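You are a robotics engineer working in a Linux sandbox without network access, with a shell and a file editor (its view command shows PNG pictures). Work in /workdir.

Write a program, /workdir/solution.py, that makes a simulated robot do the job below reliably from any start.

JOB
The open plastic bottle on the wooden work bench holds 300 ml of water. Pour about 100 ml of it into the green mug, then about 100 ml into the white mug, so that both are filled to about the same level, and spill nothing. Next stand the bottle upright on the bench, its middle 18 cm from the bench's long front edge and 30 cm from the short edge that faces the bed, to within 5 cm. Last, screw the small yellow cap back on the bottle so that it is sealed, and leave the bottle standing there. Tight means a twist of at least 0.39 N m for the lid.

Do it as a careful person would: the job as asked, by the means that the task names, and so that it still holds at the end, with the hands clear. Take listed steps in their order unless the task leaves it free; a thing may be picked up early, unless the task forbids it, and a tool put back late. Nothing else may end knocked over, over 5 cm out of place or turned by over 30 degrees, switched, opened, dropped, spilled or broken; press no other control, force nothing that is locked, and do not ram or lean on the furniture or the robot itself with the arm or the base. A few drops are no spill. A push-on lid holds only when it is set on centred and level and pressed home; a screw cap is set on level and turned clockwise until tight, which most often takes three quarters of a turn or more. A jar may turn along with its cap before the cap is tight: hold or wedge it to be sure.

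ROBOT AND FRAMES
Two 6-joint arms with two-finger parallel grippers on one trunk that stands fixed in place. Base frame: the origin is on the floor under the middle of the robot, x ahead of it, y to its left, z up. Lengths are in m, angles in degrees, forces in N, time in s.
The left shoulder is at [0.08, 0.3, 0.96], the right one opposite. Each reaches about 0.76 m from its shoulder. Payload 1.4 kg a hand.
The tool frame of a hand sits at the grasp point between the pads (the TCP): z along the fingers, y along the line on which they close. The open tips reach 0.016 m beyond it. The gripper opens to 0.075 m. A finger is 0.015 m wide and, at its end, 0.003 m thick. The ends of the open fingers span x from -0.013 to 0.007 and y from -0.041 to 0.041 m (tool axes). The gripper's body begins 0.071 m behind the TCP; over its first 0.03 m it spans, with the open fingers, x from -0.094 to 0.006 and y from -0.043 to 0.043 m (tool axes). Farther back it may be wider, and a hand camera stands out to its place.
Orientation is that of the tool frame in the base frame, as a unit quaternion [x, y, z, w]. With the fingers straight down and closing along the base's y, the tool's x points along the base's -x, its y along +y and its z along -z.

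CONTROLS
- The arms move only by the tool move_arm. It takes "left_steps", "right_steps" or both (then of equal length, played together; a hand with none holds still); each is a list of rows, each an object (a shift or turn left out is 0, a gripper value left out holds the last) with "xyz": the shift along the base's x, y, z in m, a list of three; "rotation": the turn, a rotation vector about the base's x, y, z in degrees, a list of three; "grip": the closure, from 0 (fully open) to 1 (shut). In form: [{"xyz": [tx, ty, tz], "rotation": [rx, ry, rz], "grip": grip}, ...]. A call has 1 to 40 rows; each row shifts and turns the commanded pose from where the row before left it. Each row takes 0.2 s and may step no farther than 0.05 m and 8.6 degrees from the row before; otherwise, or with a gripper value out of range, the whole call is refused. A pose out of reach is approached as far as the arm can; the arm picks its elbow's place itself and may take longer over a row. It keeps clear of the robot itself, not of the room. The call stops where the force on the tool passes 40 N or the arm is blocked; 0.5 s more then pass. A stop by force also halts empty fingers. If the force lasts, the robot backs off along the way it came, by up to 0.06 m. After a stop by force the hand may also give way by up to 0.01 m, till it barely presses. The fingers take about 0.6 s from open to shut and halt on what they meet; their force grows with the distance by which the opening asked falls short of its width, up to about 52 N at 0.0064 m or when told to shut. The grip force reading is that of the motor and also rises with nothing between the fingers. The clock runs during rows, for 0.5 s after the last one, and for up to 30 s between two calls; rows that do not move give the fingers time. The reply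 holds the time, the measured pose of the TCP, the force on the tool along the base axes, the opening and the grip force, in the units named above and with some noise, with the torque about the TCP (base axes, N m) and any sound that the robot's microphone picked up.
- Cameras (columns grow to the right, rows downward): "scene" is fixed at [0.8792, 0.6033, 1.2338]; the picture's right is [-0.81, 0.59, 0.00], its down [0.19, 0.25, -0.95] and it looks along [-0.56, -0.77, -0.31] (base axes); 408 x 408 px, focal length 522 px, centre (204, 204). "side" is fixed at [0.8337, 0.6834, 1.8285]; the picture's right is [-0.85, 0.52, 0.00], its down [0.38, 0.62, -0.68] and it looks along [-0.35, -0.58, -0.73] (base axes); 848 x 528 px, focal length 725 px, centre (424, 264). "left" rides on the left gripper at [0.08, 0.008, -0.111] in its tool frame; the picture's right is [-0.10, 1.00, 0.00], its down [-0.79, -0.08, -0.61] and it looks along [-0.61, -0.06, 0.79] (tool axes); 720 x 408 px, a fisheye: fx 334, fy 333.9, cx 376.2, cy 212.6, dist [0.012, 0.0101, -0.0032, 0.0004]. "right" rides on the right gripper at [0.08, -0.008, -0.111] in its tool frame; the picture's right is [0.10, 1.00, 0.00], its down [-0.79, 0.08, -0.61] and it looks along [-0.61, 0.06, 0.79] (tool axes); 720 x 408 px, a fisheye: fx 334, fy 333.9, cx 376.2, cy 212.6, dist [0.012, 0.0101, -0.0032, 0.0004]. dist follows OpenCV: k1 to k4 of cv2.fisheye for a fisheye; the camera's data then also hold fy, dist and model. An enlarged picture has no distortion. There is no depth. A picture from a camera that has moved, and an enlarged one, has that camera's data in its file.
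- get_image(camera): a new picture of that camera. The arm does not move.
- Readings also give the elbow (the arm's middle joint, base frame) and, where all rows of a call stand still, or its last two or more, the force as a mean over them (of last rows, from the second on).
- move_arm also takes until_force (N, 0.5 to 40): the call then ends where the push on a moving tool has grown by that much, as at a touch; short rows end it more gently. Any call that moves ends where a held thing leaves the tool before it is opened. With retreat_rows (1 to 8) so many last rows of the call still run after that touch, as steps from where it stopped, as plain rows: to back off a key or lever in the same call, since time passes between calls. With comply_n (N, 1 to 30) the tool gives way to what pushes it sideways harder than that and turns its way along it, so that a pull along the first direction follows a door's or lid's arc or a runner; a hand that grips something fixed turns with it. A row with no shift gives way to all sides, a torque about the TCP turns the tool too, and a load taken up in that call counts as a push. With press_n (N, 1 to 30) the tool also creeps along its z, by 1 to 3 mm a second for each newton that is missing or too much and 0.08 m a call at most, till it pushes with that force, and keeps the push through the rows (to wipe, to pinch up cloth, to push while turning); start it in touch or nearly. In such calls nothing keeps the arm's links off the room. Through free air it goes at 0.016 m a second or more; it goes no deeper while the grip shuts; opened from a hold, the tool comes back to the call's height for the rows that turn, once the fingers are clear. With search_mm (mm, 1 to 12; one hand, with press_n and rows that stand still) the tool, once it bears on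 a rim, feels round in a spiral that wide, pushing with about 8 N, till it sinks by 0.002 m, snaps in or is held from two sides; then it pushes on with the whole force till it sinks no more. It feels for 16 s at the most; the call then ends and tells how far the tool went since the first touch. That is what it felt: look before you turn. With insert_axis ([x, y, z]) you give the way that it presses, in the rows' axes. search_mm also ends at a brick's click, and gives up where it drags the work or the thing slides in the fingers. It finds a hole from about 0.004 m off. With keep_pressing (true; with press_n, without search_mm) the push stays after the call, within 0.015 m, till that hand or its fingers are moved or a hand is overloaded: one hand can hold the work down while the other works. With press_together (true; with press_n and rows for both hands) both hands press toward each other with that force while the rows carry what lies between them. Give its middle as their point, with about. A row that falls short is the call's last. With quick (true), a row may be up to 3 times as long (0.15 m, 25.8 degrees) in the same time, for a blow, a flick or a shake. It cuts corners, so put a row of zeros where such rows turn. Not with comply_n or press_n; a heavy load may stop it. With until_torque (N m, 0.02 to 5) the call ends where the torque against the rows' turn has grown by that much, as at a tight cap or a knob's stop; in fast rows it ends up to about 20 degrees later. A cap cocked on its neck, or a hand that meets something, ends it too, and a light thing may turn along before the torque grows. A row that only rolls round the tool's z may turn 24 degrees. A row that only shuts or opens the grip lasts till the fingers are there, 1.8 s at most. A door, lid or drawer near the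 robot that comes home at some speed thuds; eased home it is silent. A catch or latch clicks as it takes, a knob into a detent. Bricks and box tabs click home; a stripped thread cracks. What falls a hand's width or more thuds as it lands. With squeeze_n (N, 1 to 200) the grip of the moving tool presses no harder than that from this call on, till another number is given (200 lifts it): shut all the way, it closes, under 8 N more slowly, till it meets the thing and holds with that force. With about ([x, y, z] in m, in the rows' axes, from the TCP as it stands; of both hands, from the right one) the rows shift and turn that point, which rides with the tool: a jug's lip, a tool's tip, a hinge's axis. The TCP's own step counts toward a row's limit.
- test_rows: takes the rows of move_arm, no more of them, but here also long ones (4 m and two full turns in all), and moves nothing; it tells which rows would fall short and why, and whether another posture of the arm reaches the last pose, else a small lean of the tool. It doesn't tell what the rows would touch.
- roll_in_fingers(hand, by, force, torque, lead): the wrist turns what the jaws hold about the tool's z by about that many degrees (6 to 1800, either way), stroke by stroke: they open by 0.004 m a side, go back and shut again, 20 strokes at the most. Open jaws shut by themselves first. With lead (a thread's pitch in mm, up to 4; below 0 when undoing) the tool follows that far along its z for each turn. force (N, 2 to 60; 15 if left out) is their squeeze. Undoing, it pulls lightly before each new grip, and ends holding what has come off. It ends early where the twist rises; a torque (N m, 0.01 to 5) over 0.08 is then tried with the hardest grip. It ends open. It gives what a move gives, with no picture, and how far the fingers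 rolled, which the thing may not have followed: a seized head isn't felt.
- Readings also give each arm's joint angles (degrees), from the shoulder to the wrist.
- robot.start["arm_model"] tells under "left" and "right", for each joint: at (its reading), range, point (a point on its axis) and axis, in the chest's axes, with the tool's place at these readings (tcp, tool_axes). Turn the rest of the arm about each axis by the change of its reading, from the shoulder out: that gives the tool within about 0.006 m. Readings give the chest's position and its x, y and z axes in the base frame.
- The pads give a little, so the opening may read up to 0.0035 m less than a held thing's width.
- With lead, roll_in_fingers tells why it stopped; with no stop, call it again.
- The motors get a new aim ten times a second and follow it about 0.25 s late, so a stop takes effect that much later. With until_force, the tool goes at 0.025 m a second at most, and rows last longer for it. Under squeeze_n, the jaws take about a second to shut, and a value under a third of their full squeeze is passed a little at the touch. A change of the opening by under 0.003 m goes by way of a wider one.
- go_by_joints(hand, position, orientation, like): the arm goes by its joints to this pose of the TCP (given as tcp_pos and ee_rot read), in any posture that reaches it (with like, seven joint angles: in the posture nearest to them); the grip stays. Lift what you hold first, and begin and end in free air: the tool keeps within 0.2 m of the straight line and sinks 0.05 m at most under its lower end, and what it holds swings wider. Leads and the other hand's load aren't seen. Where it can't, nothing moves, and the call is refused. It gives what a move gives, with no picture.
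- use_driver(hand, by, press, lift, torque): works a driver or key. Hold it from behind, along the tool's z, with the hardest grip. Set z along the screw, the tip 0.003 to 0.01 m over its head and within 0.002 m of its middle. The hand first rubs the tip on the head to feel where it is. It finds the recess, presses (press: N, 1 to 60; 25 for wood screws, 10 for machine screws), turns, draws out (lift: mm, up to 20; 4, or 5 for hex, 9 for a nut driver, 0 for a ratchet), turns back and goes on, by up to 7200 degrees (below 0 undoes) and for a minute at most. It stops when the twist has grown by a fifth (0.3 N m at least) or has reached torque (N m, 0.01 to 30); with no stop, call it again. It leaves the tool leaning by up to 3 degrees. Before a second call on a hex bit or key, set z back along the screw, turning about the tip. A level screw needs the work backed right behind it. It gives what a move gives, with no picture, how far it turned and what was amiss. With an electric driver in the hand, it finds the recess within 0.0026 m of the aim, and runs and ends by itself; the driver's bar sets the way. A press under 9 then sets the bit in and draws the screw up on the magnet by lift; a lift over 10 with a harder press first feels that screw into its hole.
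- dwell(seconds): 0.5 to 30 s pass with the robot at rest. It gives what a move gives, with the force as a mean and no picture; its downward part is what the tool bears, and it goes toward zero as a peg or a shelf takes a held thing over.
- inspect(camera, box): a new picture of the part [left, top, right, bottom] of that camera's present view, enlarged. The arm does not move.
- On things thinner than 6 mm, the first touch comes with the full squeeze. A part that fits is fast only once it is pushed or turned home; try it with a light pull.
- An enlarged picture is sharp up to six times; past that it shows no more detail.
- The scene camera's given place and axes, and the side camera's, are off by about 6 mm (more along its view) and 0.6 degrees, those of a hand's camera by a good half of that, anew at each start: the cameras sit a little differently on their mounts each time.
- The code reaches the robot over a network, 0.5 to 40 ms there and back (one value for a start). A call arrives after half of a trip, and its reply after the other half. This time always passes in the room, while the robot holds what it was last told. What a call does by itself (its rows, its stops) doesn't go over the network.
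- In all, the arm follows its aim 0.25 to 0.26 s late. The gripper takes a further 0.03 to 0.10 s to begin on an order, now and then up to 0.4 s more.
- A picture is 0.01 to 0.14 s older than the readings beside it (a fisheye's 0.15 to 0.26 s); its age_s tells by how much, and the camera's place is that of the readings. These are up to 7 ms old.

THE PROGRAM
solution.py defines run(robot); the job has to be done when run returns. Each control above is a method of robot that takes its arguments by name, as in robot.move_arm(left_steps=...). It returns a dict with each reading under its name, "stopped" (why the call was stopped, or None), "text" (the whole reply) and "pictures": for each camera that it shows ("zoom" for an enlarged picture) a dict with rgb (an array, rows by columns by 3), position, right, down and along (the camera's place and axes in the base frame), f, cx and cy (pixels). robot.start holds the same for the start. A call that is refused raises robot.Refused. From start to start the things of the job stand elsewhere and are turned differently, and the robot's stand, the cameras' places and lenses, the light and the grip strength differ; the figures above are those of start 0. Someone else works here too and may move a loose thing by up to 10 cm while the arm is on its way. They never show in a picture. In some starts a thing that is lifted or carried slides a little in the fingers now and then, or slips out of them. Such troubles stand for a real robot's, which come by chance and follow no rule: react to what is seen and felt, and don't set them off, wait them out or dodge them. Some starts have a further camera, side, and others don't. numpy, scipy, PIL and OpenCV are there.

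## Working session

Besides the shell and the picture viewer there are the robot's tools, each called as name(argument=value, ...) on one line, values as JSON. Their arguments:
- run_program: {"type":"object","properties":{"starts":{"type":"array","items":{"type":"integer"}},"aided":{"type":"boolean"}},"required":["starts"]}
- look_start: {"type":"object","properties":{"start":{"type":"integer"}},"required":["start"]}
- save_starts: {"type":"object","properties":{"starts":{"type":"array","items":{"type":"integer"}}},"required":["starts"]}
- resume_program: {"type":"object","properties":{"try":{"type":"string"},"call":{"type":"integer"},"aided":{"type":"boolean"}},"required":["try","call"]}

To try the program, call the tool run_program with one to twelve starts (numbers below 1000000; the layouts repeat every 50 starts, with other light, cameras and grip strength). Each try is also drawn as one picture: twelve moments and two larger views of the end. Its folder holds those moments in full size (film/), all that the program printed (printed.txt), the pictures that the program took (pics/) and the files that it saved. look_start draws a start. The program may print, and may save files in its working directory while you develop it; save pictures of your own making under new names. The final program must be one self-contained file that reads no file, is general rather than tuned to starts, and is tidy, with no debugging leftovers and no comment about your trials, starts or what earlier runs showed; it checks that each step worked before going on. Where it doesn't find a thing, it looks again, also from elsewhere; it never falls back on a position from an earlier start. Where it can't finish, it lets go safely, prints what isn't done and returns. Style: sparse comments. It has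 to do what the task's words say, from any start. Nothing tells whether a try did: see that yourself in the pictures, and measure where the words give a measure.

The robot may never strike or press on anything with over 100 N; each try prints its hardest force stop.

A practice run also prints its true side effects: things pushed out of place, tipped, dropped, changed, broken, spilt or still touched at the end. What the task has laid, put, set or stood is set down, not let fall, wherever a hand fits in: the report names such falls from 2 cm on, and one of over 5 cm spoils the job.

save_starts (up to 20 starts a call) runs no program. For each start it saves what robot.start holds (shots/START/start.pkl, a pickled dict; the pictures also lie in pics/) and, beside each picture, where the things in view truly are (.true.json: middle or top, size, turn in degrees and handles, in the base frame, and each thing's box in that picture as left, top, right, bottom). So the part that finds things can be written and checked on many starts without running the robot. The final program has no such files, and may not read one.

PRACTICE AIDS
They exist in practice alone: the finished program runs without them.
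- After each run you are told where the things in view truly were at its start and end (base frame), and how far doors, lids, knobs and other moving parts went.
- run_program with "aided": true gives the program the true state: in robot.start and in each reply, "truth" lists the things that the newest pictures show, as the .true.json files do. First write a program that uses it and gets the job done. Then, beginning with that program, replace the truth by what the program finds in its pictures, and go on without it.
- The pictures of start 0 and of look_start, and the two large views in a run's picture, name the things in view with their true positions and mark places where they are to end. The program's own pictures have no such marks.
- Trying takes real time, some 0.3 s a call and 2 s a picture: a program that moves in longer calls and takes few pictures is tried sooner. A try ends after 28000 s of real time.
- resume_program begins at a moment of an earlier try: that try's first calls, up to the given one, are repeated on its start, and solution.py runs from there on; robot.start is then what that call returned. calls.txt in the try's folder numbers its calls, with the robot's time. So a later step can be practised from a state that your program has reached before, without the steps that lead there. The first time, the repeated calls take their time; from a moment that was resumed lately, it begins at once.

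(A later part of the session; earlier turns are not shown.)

```bash
cd /workdir && cat src/plan.py src/ways.py
```

```text
HOME = np.radians([0, -10, -3, 80, 0, 0])
FINGER_CORNER = np.array([0.007, 0.0, 0.016])
JOINT_RESERVE = math.radians(2.5)
POSE_SCALE = np.repeat([0.06, 1.0], 3)


class Trouble(Exception):
    pass


class Slipped(Trouble):
    pass


class Blocked(Trouble):
    pass


class Missing(Trouble):
    def __init__(self, name):
        super().__init__(f"the {name} does not show where it was")
        self.name = name


def hand_balls(opening):
    """Balls (x, y, z, radius) in the tool frame that cover a gripper and its camera."""
    half = opening / 2
    finger = [(0.003, 0.0015, 0.012, 0.005), (-0.002, 0.003, 0.0, 0.01), (-0.004, 0.006, -0.02, 0.012),
              (-0.025, 0.007, -0.022, 0.012), (-0.004, 0.01, -0.04, 0.012), (-0.045, 0.011, -0.04, 0.012)]
    finger += [(x, 0.014, -0.059, 0.015) for x in (-0.004, -0.03, -0.055, -0.08)]
    return np.array([(x, s * (half + y), z, r) for x, y, z, r in finger for s in (-1, 1)]
                    + [(x, y, -0.077, 0.015) for x in (-0.084, -0.044, -0.004) for y in (-0.033, 0.033)]
                    + [(-0.076, 0, -0.09, 0.022)] + [(-0.044, 0, z, 0.033) for z in (-0.11, -0.14, -0.175)]
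                    + [(x, 0, -0.122, 0.011) for x in (0.0, 0.02, 0.04, 0.06)] + [(0.086, 0, -0.121, 0.021)])


def arm_balls(arm, joints, opening=None, carried=True):
    tool, points, axes = chain(arm.side, joints)
    local = np.r_[hand_balls(arm.opening if opening is None else opening), arm.held[:len(arm.held) * carried]]
    links = np.r_[np.linspace(points[2], points[3], 5), [points[4] + 0.06 * axes[4], points[3] + 0.04 * axes[4]]]
    centres = np.r_[apply(tool, local[:, :3]), links] + arm.model[12:]
    return centres, np.r_[local[:, 3], [0.044] * len(links)]


def gap_to_box(points, low, high):
    out = np.maximum(np.array(low) - points, points - np.array(high))
    return np.linalg.norm(out.clip(0), axis=1) + out.max(1).clip(None, 0)


def gap_to_post(points, xy, radius, height):
    flat = np.c_[np.linalg.norm(points[:, :2] - xy, axis=1), points[:, 2]]
    return gap_to_box(flat, (-1, 0), (radius, BENCH_Z + height))


def gap_to_trunk(points):
    return np.minimum(gap_to_box(points, (-1.0, -0.45, 0.0), (0.16, 0.45, 0.92)), gap_to_post(points, (0.0, 0.0), 0.05, 2.0))


def blend(A, B, count):
    change = pose_difference(B, A)
    return [shifted(A, change * t) for t in np.linspace(0, 1, count + 1)[1:]]


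def straight(*poses):
    """Poses about 1.5 cm or 5 degrees apart along straight lines through the given ones."""
    out = [poses[0]]
    for A, B in zip(poses, poses[1:]):
        change = pose_difference(B, A)
        out += blend(A, B, 1 + int(max(np.linalg.norm(change[:3]) / 0.09, np.linalg.norm(change[3:]) / 0.015)))
    return out


def raised(T, height):
    return pose(T[:3, :3], T[:3, 3] + height * UP)


def is_bent(joints):
    """Whether the elbow is bent enough for small corrections to take effect."""
    return joints is not None and joints[2] > math.radians(-55)


class Body:
    """Moves the arms along paths of true joint angles and takes the hand cameras' pictures."""

    def __init__(self, robot):
        self.robot = robot
        self.arms = {side: Arm(side, robot.start) for side in SIDES}
        self.scene = Scene(self.arms)
        self.reply = robot.start
        self.wariness = 0.0

    def other(self, arm):
        return self.arms[OTHER[arm.side]]

    def send(self, aims, grip=None, **options):
        """Play motor angles, one row each."""
        count = len(next(iter(aims.values())))
        for first in range(0, count, 40):
            rows = {}
            for arm, angles in aims.items():
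                poses = [forward(arm.side, q) for q in [arm.aim, *angles[first:first + 40]]]
                steps = [pose_difference(B, A) for A, B in zip(poses, poses[1:])]
                rows[arm.side + "_steps"] = [{"xyz": s[3:].tolist(), "rotation": np.degrees(s[:3]).tolist(),
                                              **({} if grip is None else {"grip": float(grip)})} for s in steps]
            try:
                self.reply = self.robot.move_arm(**rows, **options)
            except self.robot.Refused as refusal:
                raise Trouble(f"a move was refused: {refusal}") from refusal
            stopped, short = self.reply["stopped"], re.search(r"out of reach\D*(\d+)", self.reply["text"])
            last = first + (max(int(short[1]), 1) if short else 40)
            for arm in self.arms.values():
                played = aims[arm][first:last] if arm in aims and not stopped else []
                lag = arm.aim - arm.q
                arm.read(self.reply, played)
                if arm in aims:
                    arm.aim = arm.q.copy() if stopped else np.array(played[-1])
                    arm.was_stopped |= bool(stopped or short)
                arm.wind_up = np.clip(arm.wind_up + arm.aim - arm.q - lag, -JOINT_FRICTION, JOINT_FRICTION)
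            self.robot.note(aim={a: self.arms[a].aim for a in SIDES}, tool={a: self.arms[a].tool for a in SIDES})  #DEV
            if stopped:
                raise Blocked(f"a move was stopped: {stopped}")
            if short:
                self.wariness += 0.004
                raise Trouble("a move fell short")

    def follow(self, paths, speed=1.0):
        """Ease along paths of true joint angles, both arms together if both have one."""
        tracks = {}
        for arm, path in paths.items():
            angles = np.array([arm.aim] + [arm.motor_angles(q) for q in path])
            effort = (np.abs(np.diff(angles, axis=0)) @ [1.5, 1.2, 1.0, 0.8, 0.8, 0.8]) / (0.1 * speed)
            tracks[arm] = angles, np.r_[0, np.cumsum(effort + 1e-9)]
        count = max(1, int(0.6 * max(effort[-1] for _, effort in tracks.values())))
        while True:
            pace = np.minimum(np.minimum(np.arange(count), np.arange(count)[::-1]) + 1, 3)
            share = np.cumsum(pace) / pace.sum()
            aims = {arm: np.array([np.interp(share * effort[-1], effort, column) for column in angles.T]).T
                    for arm, (angles, effort) in tracks.items()}
            poses = [[forward(arm.side, q) for q in [arm.aim, *angles]] for arm, angles in aims.items()]
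            steps = np.array([pose_difference(B, A) for line in poses for A, B in zip(line, line[1:])])
            excess = (np.linalg.norm(steps.reshape(-1, 2, 3), axis=2) / [0.145, 0.045]).max() / speed
            if excess <= 1:
                return self.send(aims)
            count = math.ceil(count * excess)

    def move(self, arm, path, speed=1.0):
        if path is None:
            raise Trouble(f"the {arm.side} arm has no way there")
        self.follow({arm: path}, speed)

    def settle(self, arm, tool, within=0.001, tries=6):
        """Correct the command until the soft joints have truly brought the tool to its pose."""
        wanted = arm.joints_for(tool)
        for _ in range(tries * is_bent(wanted)):
            miss = pose_difference(tool, arm.tool) * POSE_SCALE
            if np.linalg.norm(miss.reshape(2, 3), axis=1).max() < within:
                return
            T, points, axes = chain(arm.side, arm.joints)
            J = np.c_[axes, np.cross(axes, T[:3, 3] - points)].T * POSE_SCALE[:, None]
            step = np.linalg.solve(J.T @ J + np.diag((6 * JOINT_FRICTION) ** 2), J.T @ miss)
            step += 0.6 * ramp(np.abs(step), 0.001, 0.004) * (np.sign(step) * JOINT_FRICTION - arm.wind_up)
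            nominal = arm.motor_angles(wanted)
            self.send({arm: [np.clip(arm.aim + np.clip(step, -0.03, 0.03), nominal - 0.09, nominal + 0.09)]})

    def line(self, arm, tool, speed=0.3, within=0.0015):
        self.move(arm, self.trace(arm, straight(arm.tool, tool)[1:]), speed)
        self.settle(arm, tool, within)

    def descend(self, arm, tool):
        """Come down to a pose in steps that each make up for what the joints' friction has held back."""
        self.move(arm, self.trace(arm, straight(arm.tool, raised(tool, 0.025), raised(tool, 0.014))[1:]), 0.2)
        lag = 0.0
        for asked, height in ((0.014, 0.005), (0.005, 0.0)):
            lag += arm.tool[2, 3] - tool[2, 3] - asked
            self.move(arm, self.trace(arm, [raised(tool, height - lag)]), 0.15)

    def play(self, arm, poses):
        """Pass through tool poses, one row each."""
        path = self.trace(arm, poses)
        if path is None:
            raise Trouble(f"the {arm.side} arm has no way there")
        self.send({arm: [arm.motor_angles(q) for q in path]})

    def relax(self, arm):
        self.move(arm, [arm.joints], 0.3)

    @contextmanager
    def pressing(self, arm, newtons):
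        """Within this, moves aim so far past their poses that the soft joints press the fingertips down."""
        arm.load = (-newtons / 9.81, FINGER_CORNER)
        try:
            yield
        finally:
            arm.load = NO_LOAD

    def set_grip(self, arm, opening, **options):
        self.send({arm: [arm.aim] * 2}, float(np.clip(1 - opening / 0.075, 0, 1)), **options)

    def wait(self, seconds):
        self.reply = self.robot.dwell(seconds=seconds)
        for arm in self.arms.values():
            arm.read(self.reply)

    def picture(self, arm):
        reply = self.robot.get_image(camera=arm.side)
        note_state(self)  #DEV
        return Picture(reply["pictures"][arm.side], arm, self.other(arm))

    def close_up(self, arm, point, radius):
        lens = Picture(arm.lens, arm, self.other(arm))
        lens.T = arm.tool @ arm.mount
        rows, cols = lens.rgb.shape[:2]
        distance = np.linalg.norm(point - lens.eye)
        half = min(radius * lens.focal[0] / distance, rows / 2 - 1)
        centre = np.clip(lens.project(point), half, [cols - half, rows - half])
        reply = self.robot.inspect(camera=arm.side, box=np.r_[centre - half, centre + half].round().tolist())
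        note_state(self, depth=distance + 0.3 * radius, point=point, radius=radius)  #DEV
        return Picture(reply["pictures"]["zoom"], arm, self.other(arm), distance + 0.3 * radius)

    def steady_close_up(self, arm, point, radius):
        self.wait(0.5)
        return self.close_up(arm, point, radius)

    def gap_to_thing(self, centres, name, xy):
        if name == "bottle":
            return np.minimum(gap_to_post(centres, xy, BOTTLE_RADIUS, 0.16), gap_to_post(centres, xy, 0.019, BOTTLE_HEIGHT + 0.004))
        if name == "cap":
            return gap_to_post(centres, xy, CAP_RADIUS, CAP_HEIGHT)
        if name not in self.scene.handle:
            return gap_to_post(centres, xy, 0.078, MUG_HEIGHT)
        handle = xy + 0.058 * rot_z(self.scene.handle[name])[:2, 0]
        return np.minimum(gap_to_post(centres, xy, MUG_RADIUS, MUG_HEIGHT), gap_to_post(centres, handle, 0.02, 0.085))

    def gaps_to_things(self, centres):
        gaps = {name: self.gap_to_thing(centres, name, xy) for name, xy in self.scene.place.items()}
        return {**gaps, **{f"glimpsed {name}": self.gap_to_thing(centres, name, xy) for name, xy in self.scene.glimpsed.items()}}

    def clearance(self, arm, joints, ignore=(), opening=None, other_joints=None):
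        """Smallest gap between an arm, with what it holds, and everything else."""
        scene, other = self.scene, self.other(arm)
        centres, radii = arm_balls(arm, joints, opening, "load" not in ignore)
        local = (centres - scene.on_bench(0, 0)) @ rot_z(scene.yaw)
        gaps = {"bench": local[:, 2] + 0.01,
                "drawers": gap_to_box(local, (0.45, 0.0, 0.0), (1.0, 0.34, 0.21)),
                "back of the bench": gap_to_box(local, (0.56, -1.0, 0.0), (1.0, 2.0, 2.0)),
                "trunk": gap_to_trunk(centres), **self.gaps_to_things(centres)}
        if gaps["trunk"].min() < 0.1:
            # The robot guards its trunk by where the motors read the arm to be.
            as_read = arm_balls(arm, joints - arm.model[:6], opening, "load" not in ignore)[0] - arm.model[12:]
            gaps["trunk as read"] = gap_to_trunk(as_read) - self.wariness
        if "other arm" not in ignore:
            other_joints = other.q + other.model[:6] if other_joints is None else other_joints
            theirs, sizes = arm_balls(other, other_joints, carried="load" not in ignore)
            gaps["other arm"] = (np.linalg.norm(centres[:, None] - theirs, axis=2) - sizes).min(1) - 0.01 - self.wariness
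        return min(float((gap - radii).min()) for name, gap in gaps.items() if name not in ignore)

    def reserve(self, arm, joints):
        return -math.pi if joints is None else joint_margin(joints - arm.model[:6])

    def trace(self, arm, poses):
        """Joint angles for a list of tool poses, or None if one of them is out of reach."""
        path = []
        for T in poses:
            path.append(arm.joints_for(T))
            if self.reserve(arm, path[-1]) < (JOINT_RESERVE if len(path) > 3 else 0):
                return None
        return path

    def is_clear(self, arm, path, gap=0.02, ignore=()):
        """Whether a path keeps the gap, or near its ends at least the gap that they have."""
        ends = [self.clearance(arm, q, ignore) - 0.004 for q in (path[0], path[-1])]
        for k, q in enumerate(path):
            needed = min(gap, ends[0] + 0.002 * k, ends[1] + 0.002 * (len(path) - 1 - k))
            if self.clearance(arm, q, ignore) < needed:
                return False
        return True

    def route(self, arm, goal):
        """A clear way by the joints, straight or over one or two other postures."""
        start = arm.joints
        lifts = [[q] + [j for j in (arm.joints_for(raised(arm.tool_at(q), h)) for h in (0.06, 0.12, 0.2))
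                        if self.reserve(arm, j) > JOINT_RESERVE] for q in (start, goal)]
        options = [[a, b] for a in lifts[0] for b in lifts[1]]
        options += [[a, HOME, b] for a, b in options]
        chance = np.random.default_rng(0)
        for k in range(300):
            via = (start + goal) / 2 + chance.normal(0, 0.15 + k / 500, 6)
            if self.reserve(arm, via) > JOINT_RESERVE:
                options.append([lifts[0][k % len(lifts[0])], via, lifts[1][k // 4 % len(lifts[1])]])
        options = [np.array([start, *vias, goal]) for vias in options]
        for corners in sorted(options, key=lambda c: np.linalg.norm(np.diff(c, axis=0), axis=1).sum()):
            path = [start] + [q for a, b in zip(corners, corners[1:])
                              for q in np.linspace(a, b, 1 + math.ceil(np.abs(b - a).max() / 0.05))[1:]]
            if self.is_clear(arm, path):
                return path
        raise Trouble(f"the {arm.side} arm has no clear way")

    def go(self, arm, goal):
        if np.abs(arm.joints - goal).max() > 0.03:
            self.move(arm, self.route(arm, goal)[1:])

    def go_home(self, arm):
        self.go(arm, HOME)
        if arm.was_stopped:
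            arm.aim, arm.was_stopped = arm.q.copy(), False


GRIP_HEIGHT = 0.092
MOUTH_RADIUS = 0.012
# Balls (height, radius) that cover the bottle.
BOTTLE_BALLS = np.array([(27, 37), (60, 35), (93, 35), (122, 34), (145, 27), (165, 21), (182, 16), (198, 17)]) / 1000
POUR_TILTS = np.radians([90, 70, 80, 55, 0, 20, 40, 95])


def moved(T, shift):
    return pose(T[:3, :3], T[:3, 3] + shift)


def yaw_of(T):
    """The way a hand with level jaws points."""
    return math.atan2(-T[0, 1], T[1, 1])


def dip_of(T):
    return -math.asin(T[2, 2])


def turned(T, yaw):
    return T @ pose(rot_z(yaw), 0 * UP)


def bottle_hold(dip, height):
    """The bottle's pose in the tool frame of a hand that grips it from the side."""
    return inverse(pose(heading(0, dip), [0.024 - 0.055 * dip, 0, height]))


CARRYING = [bottle_hold(0.28, GRIP_HEIGHT), bottle_hold(0.4, GRIP_HEIGHT)]
STEADYING = [bottle_hold(0.4, 0.072), *CARRYING]


def cap_grip(foot, yaw, dip):
    """Tool pose with the fingers' lowest corners beside the cap, just above its lower edge."""
    R = heading(yaw, dip)
    return pose(R, foot + rot_z(yaw) @ [0.001, 0, 0.002] - R @ FINGER_CORNER)


def backed_off(T, distance, height=0.0):
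    return moved(T, rot_z(yaw_of(T)) @ [-distance, 0, height])


def squared_up(hold):
    """A held thing's pose in the tool frame, turned about its own axis so that x follows the fingers."""
    z = hold[:3, 2]
    y = unit(np.cross(z, UP))
    return pose(np.c_[np.cross(y, z), y, z], hold[:3, 3])


def bottle_balls(hold):
    return np.c_[apply(hold, BOTTLE_BALLS[:, :1] * UP), BOTTLE_BALLS[:, 1]]


def best_first(options):
    return [choice for _, choice in sorted(options, key=lambda option: -option[0])]


def first(choices, complaint):
    if not len(choices):
        raise Trouble(complaint)
    return choices[0]


class PourWay:
    """How the bottle tips toward a mug, its lip just over the rim: which way, and with the hand on which side."""

    def __init__(self, mug, azimuth, spin):
        self.mug, self.azimuth, self.spin = mug, azimuth, spin

    def bottle(self, tilt):
        lip, waist = np.array([MOUTH_RADIUS, 0, BOTTLE_HEIGHT]), GRIP_HEIGHT * UP
        x = -0.012 - (rot_y(max(tilt, math.radians(55))) @ (lip - waist) + rot_y(tilt) @ waist)[0]
        height = MUG_HEIGHT + 0.016 + 0.04 * max(math.cos(tilt), 0)
        z = max(height - (rot_y(tilt) @ lip)[2], 0.02 + BOTTLE_RADIUS * math.sin(tilt))
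        return turned(standing(self.mug), self.azimuth) @ pose(rot_y(tilt) @ rot_z(self.spin), [x, 0, z])


class Planner:
    """Chooses grips, ways and viewpoints that are in reach and clear."""

    def __init__(self, body):
        self.body, self.scene = body, body.scene

    def room(self, arm, poses, ignore, opening, least, other_joints=None):
        """Joint reserve and gap along some poses, or None where one of them is out of reach or blocked."""
        path, reserve, gap = [], math.pi, 1.0
        ignore = [*ignore, "other arm"] if other_joints is None else ignore
        for T in poses:
            path.append(arm.joints_for(T))
            reserve = min(reserve, self.body.reserve(arm, path[-1]))
            if reserve < JOINT_RESERVE + 0.03:
                return None
        for joints in path:
            gap = min(gap, self.body.clearance(arm, joints, ignore, opening, other_joints))
            if gap < least:
                return None
        return reserve, gap

    def bottle_grips(self, arm, xy, holds):
        """Tool poses round a bottle standing at xy, the best first."""
        options = []
        for turn in np.radians(np.arange(-90, 91, 10)):
            for rank, hold in enumerate(holds):
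                T = turned(standing(xy), arm.bearing(xy) + turn) @ inverse(hold)
                room = self.room(arm, [T, backed_off(T, 0.085, 0.02), raised(T, 0.03)], ["bottle", "load"], 0.075, 0.006)
                if room:
                    options.append((min(room[0], 0.25) + 10 * min(room[1], 0.03) - 0.05 * abs(turn) - 0.1 * rank, T))
        return best_first(options)

    def cap_grips(self, arm, other_joints=None):
        """Tool poses at the cap on the bench, the best first."""
        foot, options = standing(self.scene.place["cap"])[:3, 3], []
        for dip in np.radians(np.arange(36, 52, 2)):
            for turn in np.radians(np.arange(-60, 61, 4)):
                T = cap_grip(foot, arm.bearing(foot) + turn, dip)
                room = self.room(arm, [T, backed_off(T, 0.01, 0.05)], ["cap", "bench"], 0.055, 0.005, other_joints)
                if room:
                    options.append((min(room[0], 0.25) + 15 * min(room[1], 0.025) - abs(dip - 0.72) - 0.05 * abs(turn), T))
        return best_first(options)

    def cap_pulls(self):
        """Ways to draw the cap nearer with a flat hand's fingertip on it: arm, first and last pose, the best first."""
        top, options = apply(standing(self.scene.place["cap"]), (CAP_HEIGHT + 0.002) * UP), []
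        for arm in self.body.arms.values():
            pull = rot_z(arm.bearing(top)) @ [-0.045, 0, 0]
            for turn, dip, roll in np.radians(box_corners(range(-40, 41, 5), (27, 33, 39), (-90, 90))):
                R = heading(arm.bearing(top) + turn, dip) @ rot_z(roll)
                T = pose(R, top - R @ [0.002, 0, 0.015])
                room = self.room(arm, [T, raised(T, 0.04), moved(T, pull)], ["cap", "bench"], 0.0, 0.005)
                if room:
                    options.append((min(room[0], 0.25) + 15 * min(room[1], 0.025) + 0.1 * dip, (arm, T, moved(T, pull))))
        return best_first(options)

    def stroke(self, arm, xy, dip, holder_joints):
        """The widest range of yaws, highest first, over which a hand can turn a cap on the bottle."""
        foot = apply(standing(xy), (BOTTLE_HEIGHT - 0.01) * UP)
        yaws = arm.bearing(foot) + np.radians(np.arange(80, -81, -5))
        free = []
        for yaw in yaws:
            path = [arm.joints_for(raised(cap_grip(foot, yaw, dip), height)) for height in (0.0, 0.05)]
            free.append(min(self.body.reserve(arm, q) for q in path) > 0.2 and
                        self.body.clearance(arm, path[0], ["bottle", "cap", "load"], 0.05, holder_joints) > 0.002)
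        runs, count = ndimage.label(free)
        return yaws[runs == 1 + np.bincount(runs)[1:].argmax()] if count else yaws[:0]

    def holding_grips(self, arm, xy, dip):
        """Tool poses round the standing bottle that leave the other hand a stroke at the cap, each with its yaws."""
        for T in self.bottle_grips(arm, xy, STEADYING):
            yaws = self.stroke(self.body.other(arm), xy, dip, arm.joints_for(T))
            if len(yaws) > 4:
                yield T, yaws

    def capping(self, xy):
        """Ways to close the bottle at xy, the best first: the cap's arm, its grips, and the other's on the bottle."""
        options = []
        for arm in self.body.arms.values():
            holder, grips = self.body.other(arm), self.cap_grips(arm)
            for rank, (T, yaws) in enumerate(self.holding_grips(holder, xy, dip_of(grips[0])) if grips else []):
                free = self.cap_grips(arm, holder.joints_for(T))
                if free:
                    options.append((min(len(yaws), 13) + 0.3 * min(len(free), 20) - 0.2 * rank, (arm, free, T)))
                    if len(yaws) >= 13:
                        break
        return best_first(options)

    def over_bench(self, xy):
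        return (rot_z(-self.scene.yaw)[:2, :2] @ xy - self.scene.edges).min() > 0.04

    def is_free(self, xy):
        """Whether the bottle can stand at xy."""
        front, end = rot_z(-self.scene.yaw)[:2, :2] @ xy - self.scene.edges
        axis = apply(standing(xy), [0.01 * UP, 0.06 * UP])
        gaps = [gap.min() for name, gap in self.body.gaps_to_things(axis).items() if name != "bottle"]
        return self.over_bench(xy) and front < (0.27 if end > 0.44 else 0.39) and min(gaps) > BOTTLE_RADIUS + 0.012

    def resting_place(self, near, holds):
        """The nearest free place at which each of some arms can have its hold on the bottle."""
        places = near + grid((-0.3, 0.31), (-0.3, 0.31), 0.03)
        for xy in sorted(places, key=lambda xy: np.linalg.norm(xy - near)):
            if self.is_free(xy) and all(len(self.bottle_grips(arm, xy, [hold])) > 2 for arm, hold in holds):
                return xy
        raise Trouble("there is no free place for the bottle")

    def final_place(self, goal):
        """The place at or next to the goal that leaves both hands the most room for the cap."""
        options, known = [], dict(self.scene.place)
        for shift in sorted(grid((-0.036, 0.037), (-0.036, 0.037), 0.012), key=np.linalg.norm):
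            xy = self.scene.place["bottle"] = goal + shift
            if np.linalg.norm(shift) < 0.037 and self.is_free(xy):
                count = max([len(way[1]) for way in self.capping(xy)] + [0]) if "cap" in known else 8
                options.append((min(count, 6) + 10 * (count > 0) - 200 * np.linalg.norm(shift), xy))
                if count >= 4:
                    break
        self.scene.place = known
        return first(best_first(options), "the bottle's place is not free")

    def pour_ways(self, arm, name, hold):
        """Ways to pour into a mug, with merits that favour the bottle over the bench and on the mug's inner side."""
        options, held, mug = [], arm.held, self.scene.place[name]
        arm.held = bottle_balls(hold)
        for azimuth in np.radians(np.arange(0, 360, 10)):
            for spin in np.radians([-90, -75, -60, -45, 45, 60, 75, 90]):
                way = PourWay(mug, azimuth, spin)
                room = self.room(arm, (way.bottle(t) @ inverse(hold) for t in POUR_TILTS), ["bottle"], 0.062, 0.007)
                if room:
                    xy = way.bottle(0)[:2, 3]
                    handy = 0.25 * self.over_bench(xy) + 0.07 * unit(xy - mug) @ unit(self.scene.goal - mug)
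                    options.append((min(room[0], 0.25) + 20 * room[1] + handy, way))
        arm.held = held
        return options

    def pourings(self, arm, name, hold):
        """Ways to pour into a mug while the other arm looks into it: merit, then arm, way and the other's posture."""
        watcher, mug = self.body.other(arm), standing(self.scene.place[name])
        ways, options = self.pour_ways(arm, name, hold), []
        views = self.views(watcher, apply(mug, 0.08 * UP), (44, 75), (0.17, 0.5)) if ways else []
        walls = [wall[seen] for _, eye in views for wall, seen in [inner_wall(mug, eye, 0.024, 12)]]
        for merit, way in ways:
            busy = [arm.joints_for(way.bottle(tilt) @ inverse(hold)) for tilt in POUR_TILTS]
            balls = np.r_[np.c_[arm_balls(arm, busy[0], 0.062, False)], bottle_balls(way.bottle(POUR_TILTS[0]))]
            counts = [in_sight(eye, wall, balls + [0, 0, 0, 0.004]).sum() for (_, eye), wall in zip(views, walls)]
            rated = [(0.06 * min(count, 9) + 0.3 * (0.5 - np.linalg.norm(eye - mug[:3, 3])), joints)
                     for count, (joints, eye) in zip(counts, views) if count >= 3]
            for worth, joints in sorted(rated, key=lambda view: -view[0]):
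                if all(self.body.clearance(watcher, joints, ["bottle"], other_joints=q) > 0.02 for q in busy):
                    options.append((merit + worth, (arm, way, joints)))
                    break
        return options

    def carry(self, arm, goals):
        """A clear path to one of some poses that keeps the hand level, as low and direct as may be."""
        start = arm.tool
        options = [(lift, shift, rank) for lift in (0.0, 0.03, 0.06, 0.1, 0.14) for rank in range(len(goals))
                   for shift in grid((-0.15, 0.21), (-0.15, 0.16), 0.05)]
        for lift, shift, rank in sorted(options, key=lambda option: 4 * option[0] + np.linalg.norm(option[1]) + 0.04 * option[2]):
            goal = goals[rank]
            level = max(min(start[2, 3], goal[2, 3]) + lift, start[2, 3], goal[2, 3])
            vias = [raised(T, level - T[2, 3]) for T in (start, moved(blend(start, goal, 2)[0], [*shift, 0]), goal)]
            path = self.body.trace(arm, straight(start, *vias, goal)) if self.over_bench(vias[1][:2, 3]) else None
            if path and self.body.is_clear(arm, path, 0.016):
                return path
        return None

    def views(self, arm, target, elevations, distances, count=5000):
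        """Some postures in reach that show the target clear of the fingers, each with its camera's place."""
        found = []
        low = [math.radians(elevations[0]), distances[0], -2.2, -math.pi, -0.7, 0.1]
        high = [math.radians(elevations[1]), distances[1], 2.2, math.pi, 0.7, 0.38]
        for elevation, distance, turn, roll, aside, above in np.random.default_rng(0).uniform(low, high, (count, 6)):
            look = rot_z(arm.bearing(target) + turn) @ rot_y(elevation)
            eye = target - distance * look[:, 0]
            camera = look @ rot_x(roll) @ rot_z(aside) @ rot_y(-above) @ np.array([[0.0, 0, 1], [1, 0, 0], [0, 1, 0]])
            joints = arm.joints_for(pose(camera, eye) @ inverse(arm.mount))
            if self.body.reserve(arm, joints) > 0.08:
                found.append((joints, eye))
        return found

    def fresh_view(self, arm, xy, earlier):
        """A clear posture that shows a place on the bench from a side that the earlier pictures do not."""
        target = apply(standing(xy), 0.05 * UP)
        balls = np.c_[arm_balls(self.body.other(arm), self.body.other(arm).joints)]
        options = [(min(np.linalg.norm(unit(eye - target) - unit(picture.eye - target)) for picture in earlier), joints)
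                   for joints, eye in self.views(arm, target, (35, 65), (0.28, 0.48), 1500)
                   if self.body.clearance(arm, joints) > 0.03 and in_sight(eye, target, balls)
                   and arm_balls(arm, joints)[0][:, 2].min() > BENCH_Z + BOTTLE_HEIGHT + 0.035]
        return (best_first(options) + [HOME])[0]
```

```bash
cd /workdir && sed -n 280,362p src/task.py; cat src/devlog.py; cat src/arm.py
```

```text
        """Get the hands into a known state and look at the bench again."""
        if self.carrier and isinstance(trouble, Slipped):
            self.rescue_bottle()
        elif self.carrier:
            self.check_hold()
        self.closing.back_off()
        for arm in self.free_arms:
            if self.body.gaps_to_things(arm.tool[None, :3, 3]).get("bottle", 1) < 0.03:
                self.let_go(arm)
            self.body.set_grip(arm, 0.075)
        if self.free_arms:
            self.look_again(*[trouble.name] if isinstance(trouble, Missing) else [])

    def persist(self, step, *arguments):
        """Do a step; after a trouble, recover and begin it anew."""
        trouble = None
        for _ in range(3 if step == self.survey else 12):
            try:
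                if trouble and step != self.survey:
                    self.recover(trouble)
                return step(*arguments)
            except Trouble as error:
                print(f"Trouble: {error}.")
                say("TROUBLE", len(self.body.robot.log), self.body.reply["time"], error)  #DEV
                trouble = error
        raise trouble

    def give_up(self):
        """Set down what is held and take the hands away, as far as that can be done."""
        with suppress(Trouble):
            if self.carrier:
                self.rescue_bottle()
        with suppress(Trouble):
            self.closing.back_off()
        for arm in self.free_arms if self.scene.edges is not None else []:
            with suppress(Trouble):
                self.body.go_home(arm)


class Pour:
    """Tips the bottle over a mug, while the other hand's camera watches the water rise."""

    def __init__(self, job, name, way):
        self.job, self.body, self.name, self.way = job, job.body, name, way
        self.arm, self.watcher = job.carrier, job.body.other(job.carrier)
        self.mug = standing(job.scene.place[name])
        self.tilt, self.drift = 0.0, np.zeros(3)
        self.gauge, self.first_drop = None, FIRST_DROP

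    def tip(self, tilt, speed, lift=0.0):
        """Tip the bottle to this many degrees, and learn how far its mouth then is from where it should be."""
        hold = squared_up(self.job.hold)
        tilts = np.radians(np.linspace(self.tilt, tilt, 2 + int(abs(tilt - self.tilt) / 4))[1:])
        poses = [raised(self.way.bottle(t), lift) for t in tilts]
        self.body.move(self.arm, self.body.trace(self.arm, [moved(T @ inverse(hold), self.drift) for T in poses]), speed)
        self.tilt = tilt
        miss = apply(poses[-1] - self.arm.tool @ hold, BOTTLE_HEIGHT * UP)
        self.drift = np.clip(self.drift + 0.5 * (miss - miss.clip(-0.001, 0.001)), -0.02, 0.02)
        self.miss = miss  #DEV

    def look(self):
        """A close picture of the mug, its pose in it, and the balls that cover the bottle."""
        picture = self.body.close_up(self.watcher, apply(self.mug, 0.065 * UP), 0.072)
        self.mug = sight(self.name, self.mug, picture, 1.0)
        if self.mug is None or np.linalg.norm(self.mug[:2, 3] - self.way.mug) > 0.012:
            raise Missing(self.name)
        return picture, self.mug, bottle_balls(self.arm.tool @ self.job.hold)

    @property
    def brink(self):
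        """The tilt at which what is left in the bottle begins to run."""
        return self.first_drop + sum(self.job.poured.values()) / ML_PER_DEGREE

    @property
    def flow(self):
        return max(self.tilt - self.brink, 0) * ML_PER_DEGREE / RUN_OFF_TIME

    def reckon(self, seconds):
        """Add what should have run in that time and correct it by the waterline; tell whether that showed."""
        poured = self.job.poured
        poured[self.name] += self.flow * seconds
        seen = self.gauge.read(*self.look(), poured[self.name])
        say("  level", len(self.body.robot.log), self.body.reply["time"], self.tilt, math.degrees(math.acos((self.arm.tool @ self.job.hold)[2, 2])), seen, poured[self.name], self.first_drop, *self.gauge.steps, getattr(self, "miss", 0), truth(self.body, "water bottle"))  #DEV

import pickle
class Logged:
    def __init__(self, robot):
        self._r = robot; self.log = []; self.start = robot.start; self.Refused = robot.Refused
        self.log.append(('start', {}, self._strip(robot.start)))
    def _strip(self, o):
        d = {k: v for k, v in o.items() if k != 'pictures'}
        d['pictures'] = {c: {a: b for a, b in p.items() if a != 'rgb'} for c, p in o.get('pictures', {}).items()}
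        return d
    def __getattr__(self, name):
        f = getattr(self._r, name)
        def g(**kw):
            try:
                o = f(**kw)
            except self._r.Refused as e:
                self.log.append((name, kw, {'refused': str(e)})); raise
            self.log.append((name, kw, self._strip(o)))
            return o
        return g
    def note(self, **kw):
        self.log[-1][2].setdefault('notes', {}).update(kw)
    def save(self):
        pickle.dump(self.log, open('log.pkl', 'wb'))
    def checkpoint(self, name, obj):
        import io, zlib
        _module()
        class P(pickle.Pickler):
            def persistent_id(_, o):
                if o is self: return 'robot'
                if isinstance(o, np.ndarray) and o.size > 200000 and o.dtype == np.uint8: return o.shape
        f = io.BytesIO(); P(f).dump(obj)
        open(f'ck_{name}_{len(self.log) - 1}.pkl', 'wb').write(zlib.compress(f.getvalue()))
def _module():
    import sys, types
    m = types.ModuleType('<run_path>'); m.__dict__.update(globals()); sys.modules['<run_path>'] = m
def restore(data, robot):
    import io, zlib
    _module()
    class U(pickle.Unpickler):
        def persistent_load(_, k): return robot if k == 'robot' else np.zeros(k, np.uint8)
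    return U(io.BytesIO(zlib.decompress(data))).load()
def say(*a):
    with np.printoptions(precision=4, suppress=True, linewidth=200), open('say.txt', 'a') as f:
        print(*[round(float(x), 4) if isinstance(x, (float, np.floating)) else x for x in a], file=f)
def truth(body, name):
    for x in body.reply.get('truth', []):
        if x['name'] == name: return f"<{x['centre']} {x['tilt']} {x['yaw']:.0f}>"
    return ''

def note_state(body, **kw):
    body.robot.note(state={a: (x.load, x.held, x.play.copy()) for a, x in body.arms.items()}, place=dict(body.scene.place), **kw)

SKIP = ()


JOINT_PLAY = np.radians([0.14, 0.03, 0.03, 0.03, 0.05, 0.04])
JOINT_SAG = np.radians([0.0, 0.04, 0.055, 0.28, 0.6, 0.4])
JOINT_FRICTION = np.radians([0.12, 0.55, 0.45, 0.25, 0.1, 0.18])
JOINT_STIFFNESS = np.array([80.0, 80.0, 80.0, 9.5, 9.5, 9.5])
NO_LOAD = (0.0, np.zeros(3))
NOTHING = np.zeros((0, 4))
# Spread of an arm model's parameters: joint offsets, camera turn, camera shift, base shift.
MODEL_PRIOR = np.r_[np.radians([0.4, 0.4, 0.4, 2.5, 2.5, 2.5, 0.22, 0.22, 0.22]), 0.003, 0.003, 0.006, [0.02] * 3]


class Arm:
    """One arm: what its motors read, and a fitted model of where its hand truly is."""

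    def __init__(self, side, start):
        self.side = side
        self.model = np.zeros(len(MODEL_PRIOR))
        self.load = NO_LOAD
        self.held = NOTHING
        self.wood = None
        self.play, self.wind_up = np.zeros(6), np.zeros(6)
        self.q = joints_from_reading(side, start[side + "_joint angles"])
        self.read(start)
        self.aim, self.was_stopped = self.q.copy(), False
        self.start_torque = self.gravity_torque(self.q, self.load)
        tool, points, axes = chain(side, self.q)
        self.lens = start["pictures"][side]
        self.given_mount = inverse(tool) @ camera_pose(self.lens)
        fingertip_error = np.c_[np.cross(axes, tool[:3, 3] - points).T, np.zeros((3, 6)), np.eye(3)]
        self.prior = np.r_[np.diag(1 / MODEL_PRIOR), fingertip_error / 0.003]

    def read(self, reply, passed=()):
        side = self.side
        q = joints_from_reading(side, reply[side + "_joint angles"])
        T, points, axes = chain(side, q)
        J = np.cross(axes, T[:3, 3] - points).T
        q = q + J.T @ np.linalg.solve(J @ J.T + 0.05 * np.eye(3), reply[side + "_tcp_pos"] - T[:3, 3])
        for step in [np.where(np.abs(p - q) > 0.02, p, np.nan) for p in passed] + [q]:
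            step = np.where(np.isnan(step), self.q, step)
            self.play = np.clip(self.play - (step - self.q), -JOINT_PLAY, JOINT_PLAY)
            self.q = step
        self.opening = reply[side + "_grip_width"]
        self.squeeze = reply[side + "_grasp_force"]
        self.force = np.array(reply[side + "_ft_force"], float)
        self.torque = np.array(reply[side + "_wrist_torque"], float)

    def gravity_torque(self, q, load):
        T, P, axes = chain(self.side, q)
        masses = np.array([1.2, 1.0, 0.45, 0.4, 0.7, load[0]])
        centres = np.array([(P[1] + P[2]) / 2, (P[2] + P[3]) / 2, (P[3] + P[4]) / 2, P[4],
                            P[4] + 0.07 * axes[5], apply(T, load[1])])
        levers = np.array([masses[max(j - 1, 0):] @ (centres[max(j - 1, 0):] - P[j]) for j in range(6)])
        return 9.81 * (levers[:, 0] * axes[:, 1] - levers[:, 1] * axes[:, 0])

    def joint_error(self, q, load):
        return self.model[:6] + JOINT_SAG * (self.gravity_torque(q, load) - self.start_torque)

    def motor_angles(self, joints):
        """What to ask of the motors so that the loaded arm comes to rest at these joint angles."""
        q = joints - self.model[:6]
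        burden = self.gravity_torque(joints, self.load) - self.gravity_torque(joints, NO_LOAD)
        return joints - self.joint_error(q, self.load) - burden / JOINT_STIFFNESS

    def tool_at(self, joints):
        return pose(np.eye(3), self.model[12:]) @ forward(self.side, joints)

    def joints_for(self, tool):
        return solve_joints(self.side, pose(np.eye(3), -self.model[12:]) @ tool)

    @property
    def joints(self):
        return self.q + self.joint_error(self.q, self.load) + self.play

    @property
    def tool(self):
        return self.tool_at(self.joints)

    @property
    def mount_error(self):
        return pose(rot_vec(self.model[6:9]), self.model[9:12])

    @property
    def mount(self):
        return self.given_mount @ self.mount_error

    def bearing(self, point):
        return math.atan2(point[1] - 0.3 * SIGN[self.side], point[0] - 0.06)

    def camera(self, picture):
        """True pose of the camera for a picture, and its derivative by the model's parameters."""
        joints = picture.q + self.joint_error(picture.q, picture.load) + picture.play
        tool, points, axes = chain(self.side, joints)
        T = tool @ inverse(forward(self.side, picture.q)) @ picture.given @ self.mount_error
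        J = np.zeros((6, len(MODEL_PRIOR)))
        J[:, :6] = np.c_[axes, np.cross(axes, T[:3, 3] - points)].T
        J[:3, 6:9] = J[3:, 9:12] = T[:3, :3]
        J[3:, 12:] = np.eye(3)
        T[:3, 3] += self.model[12:]
        return T, J
```

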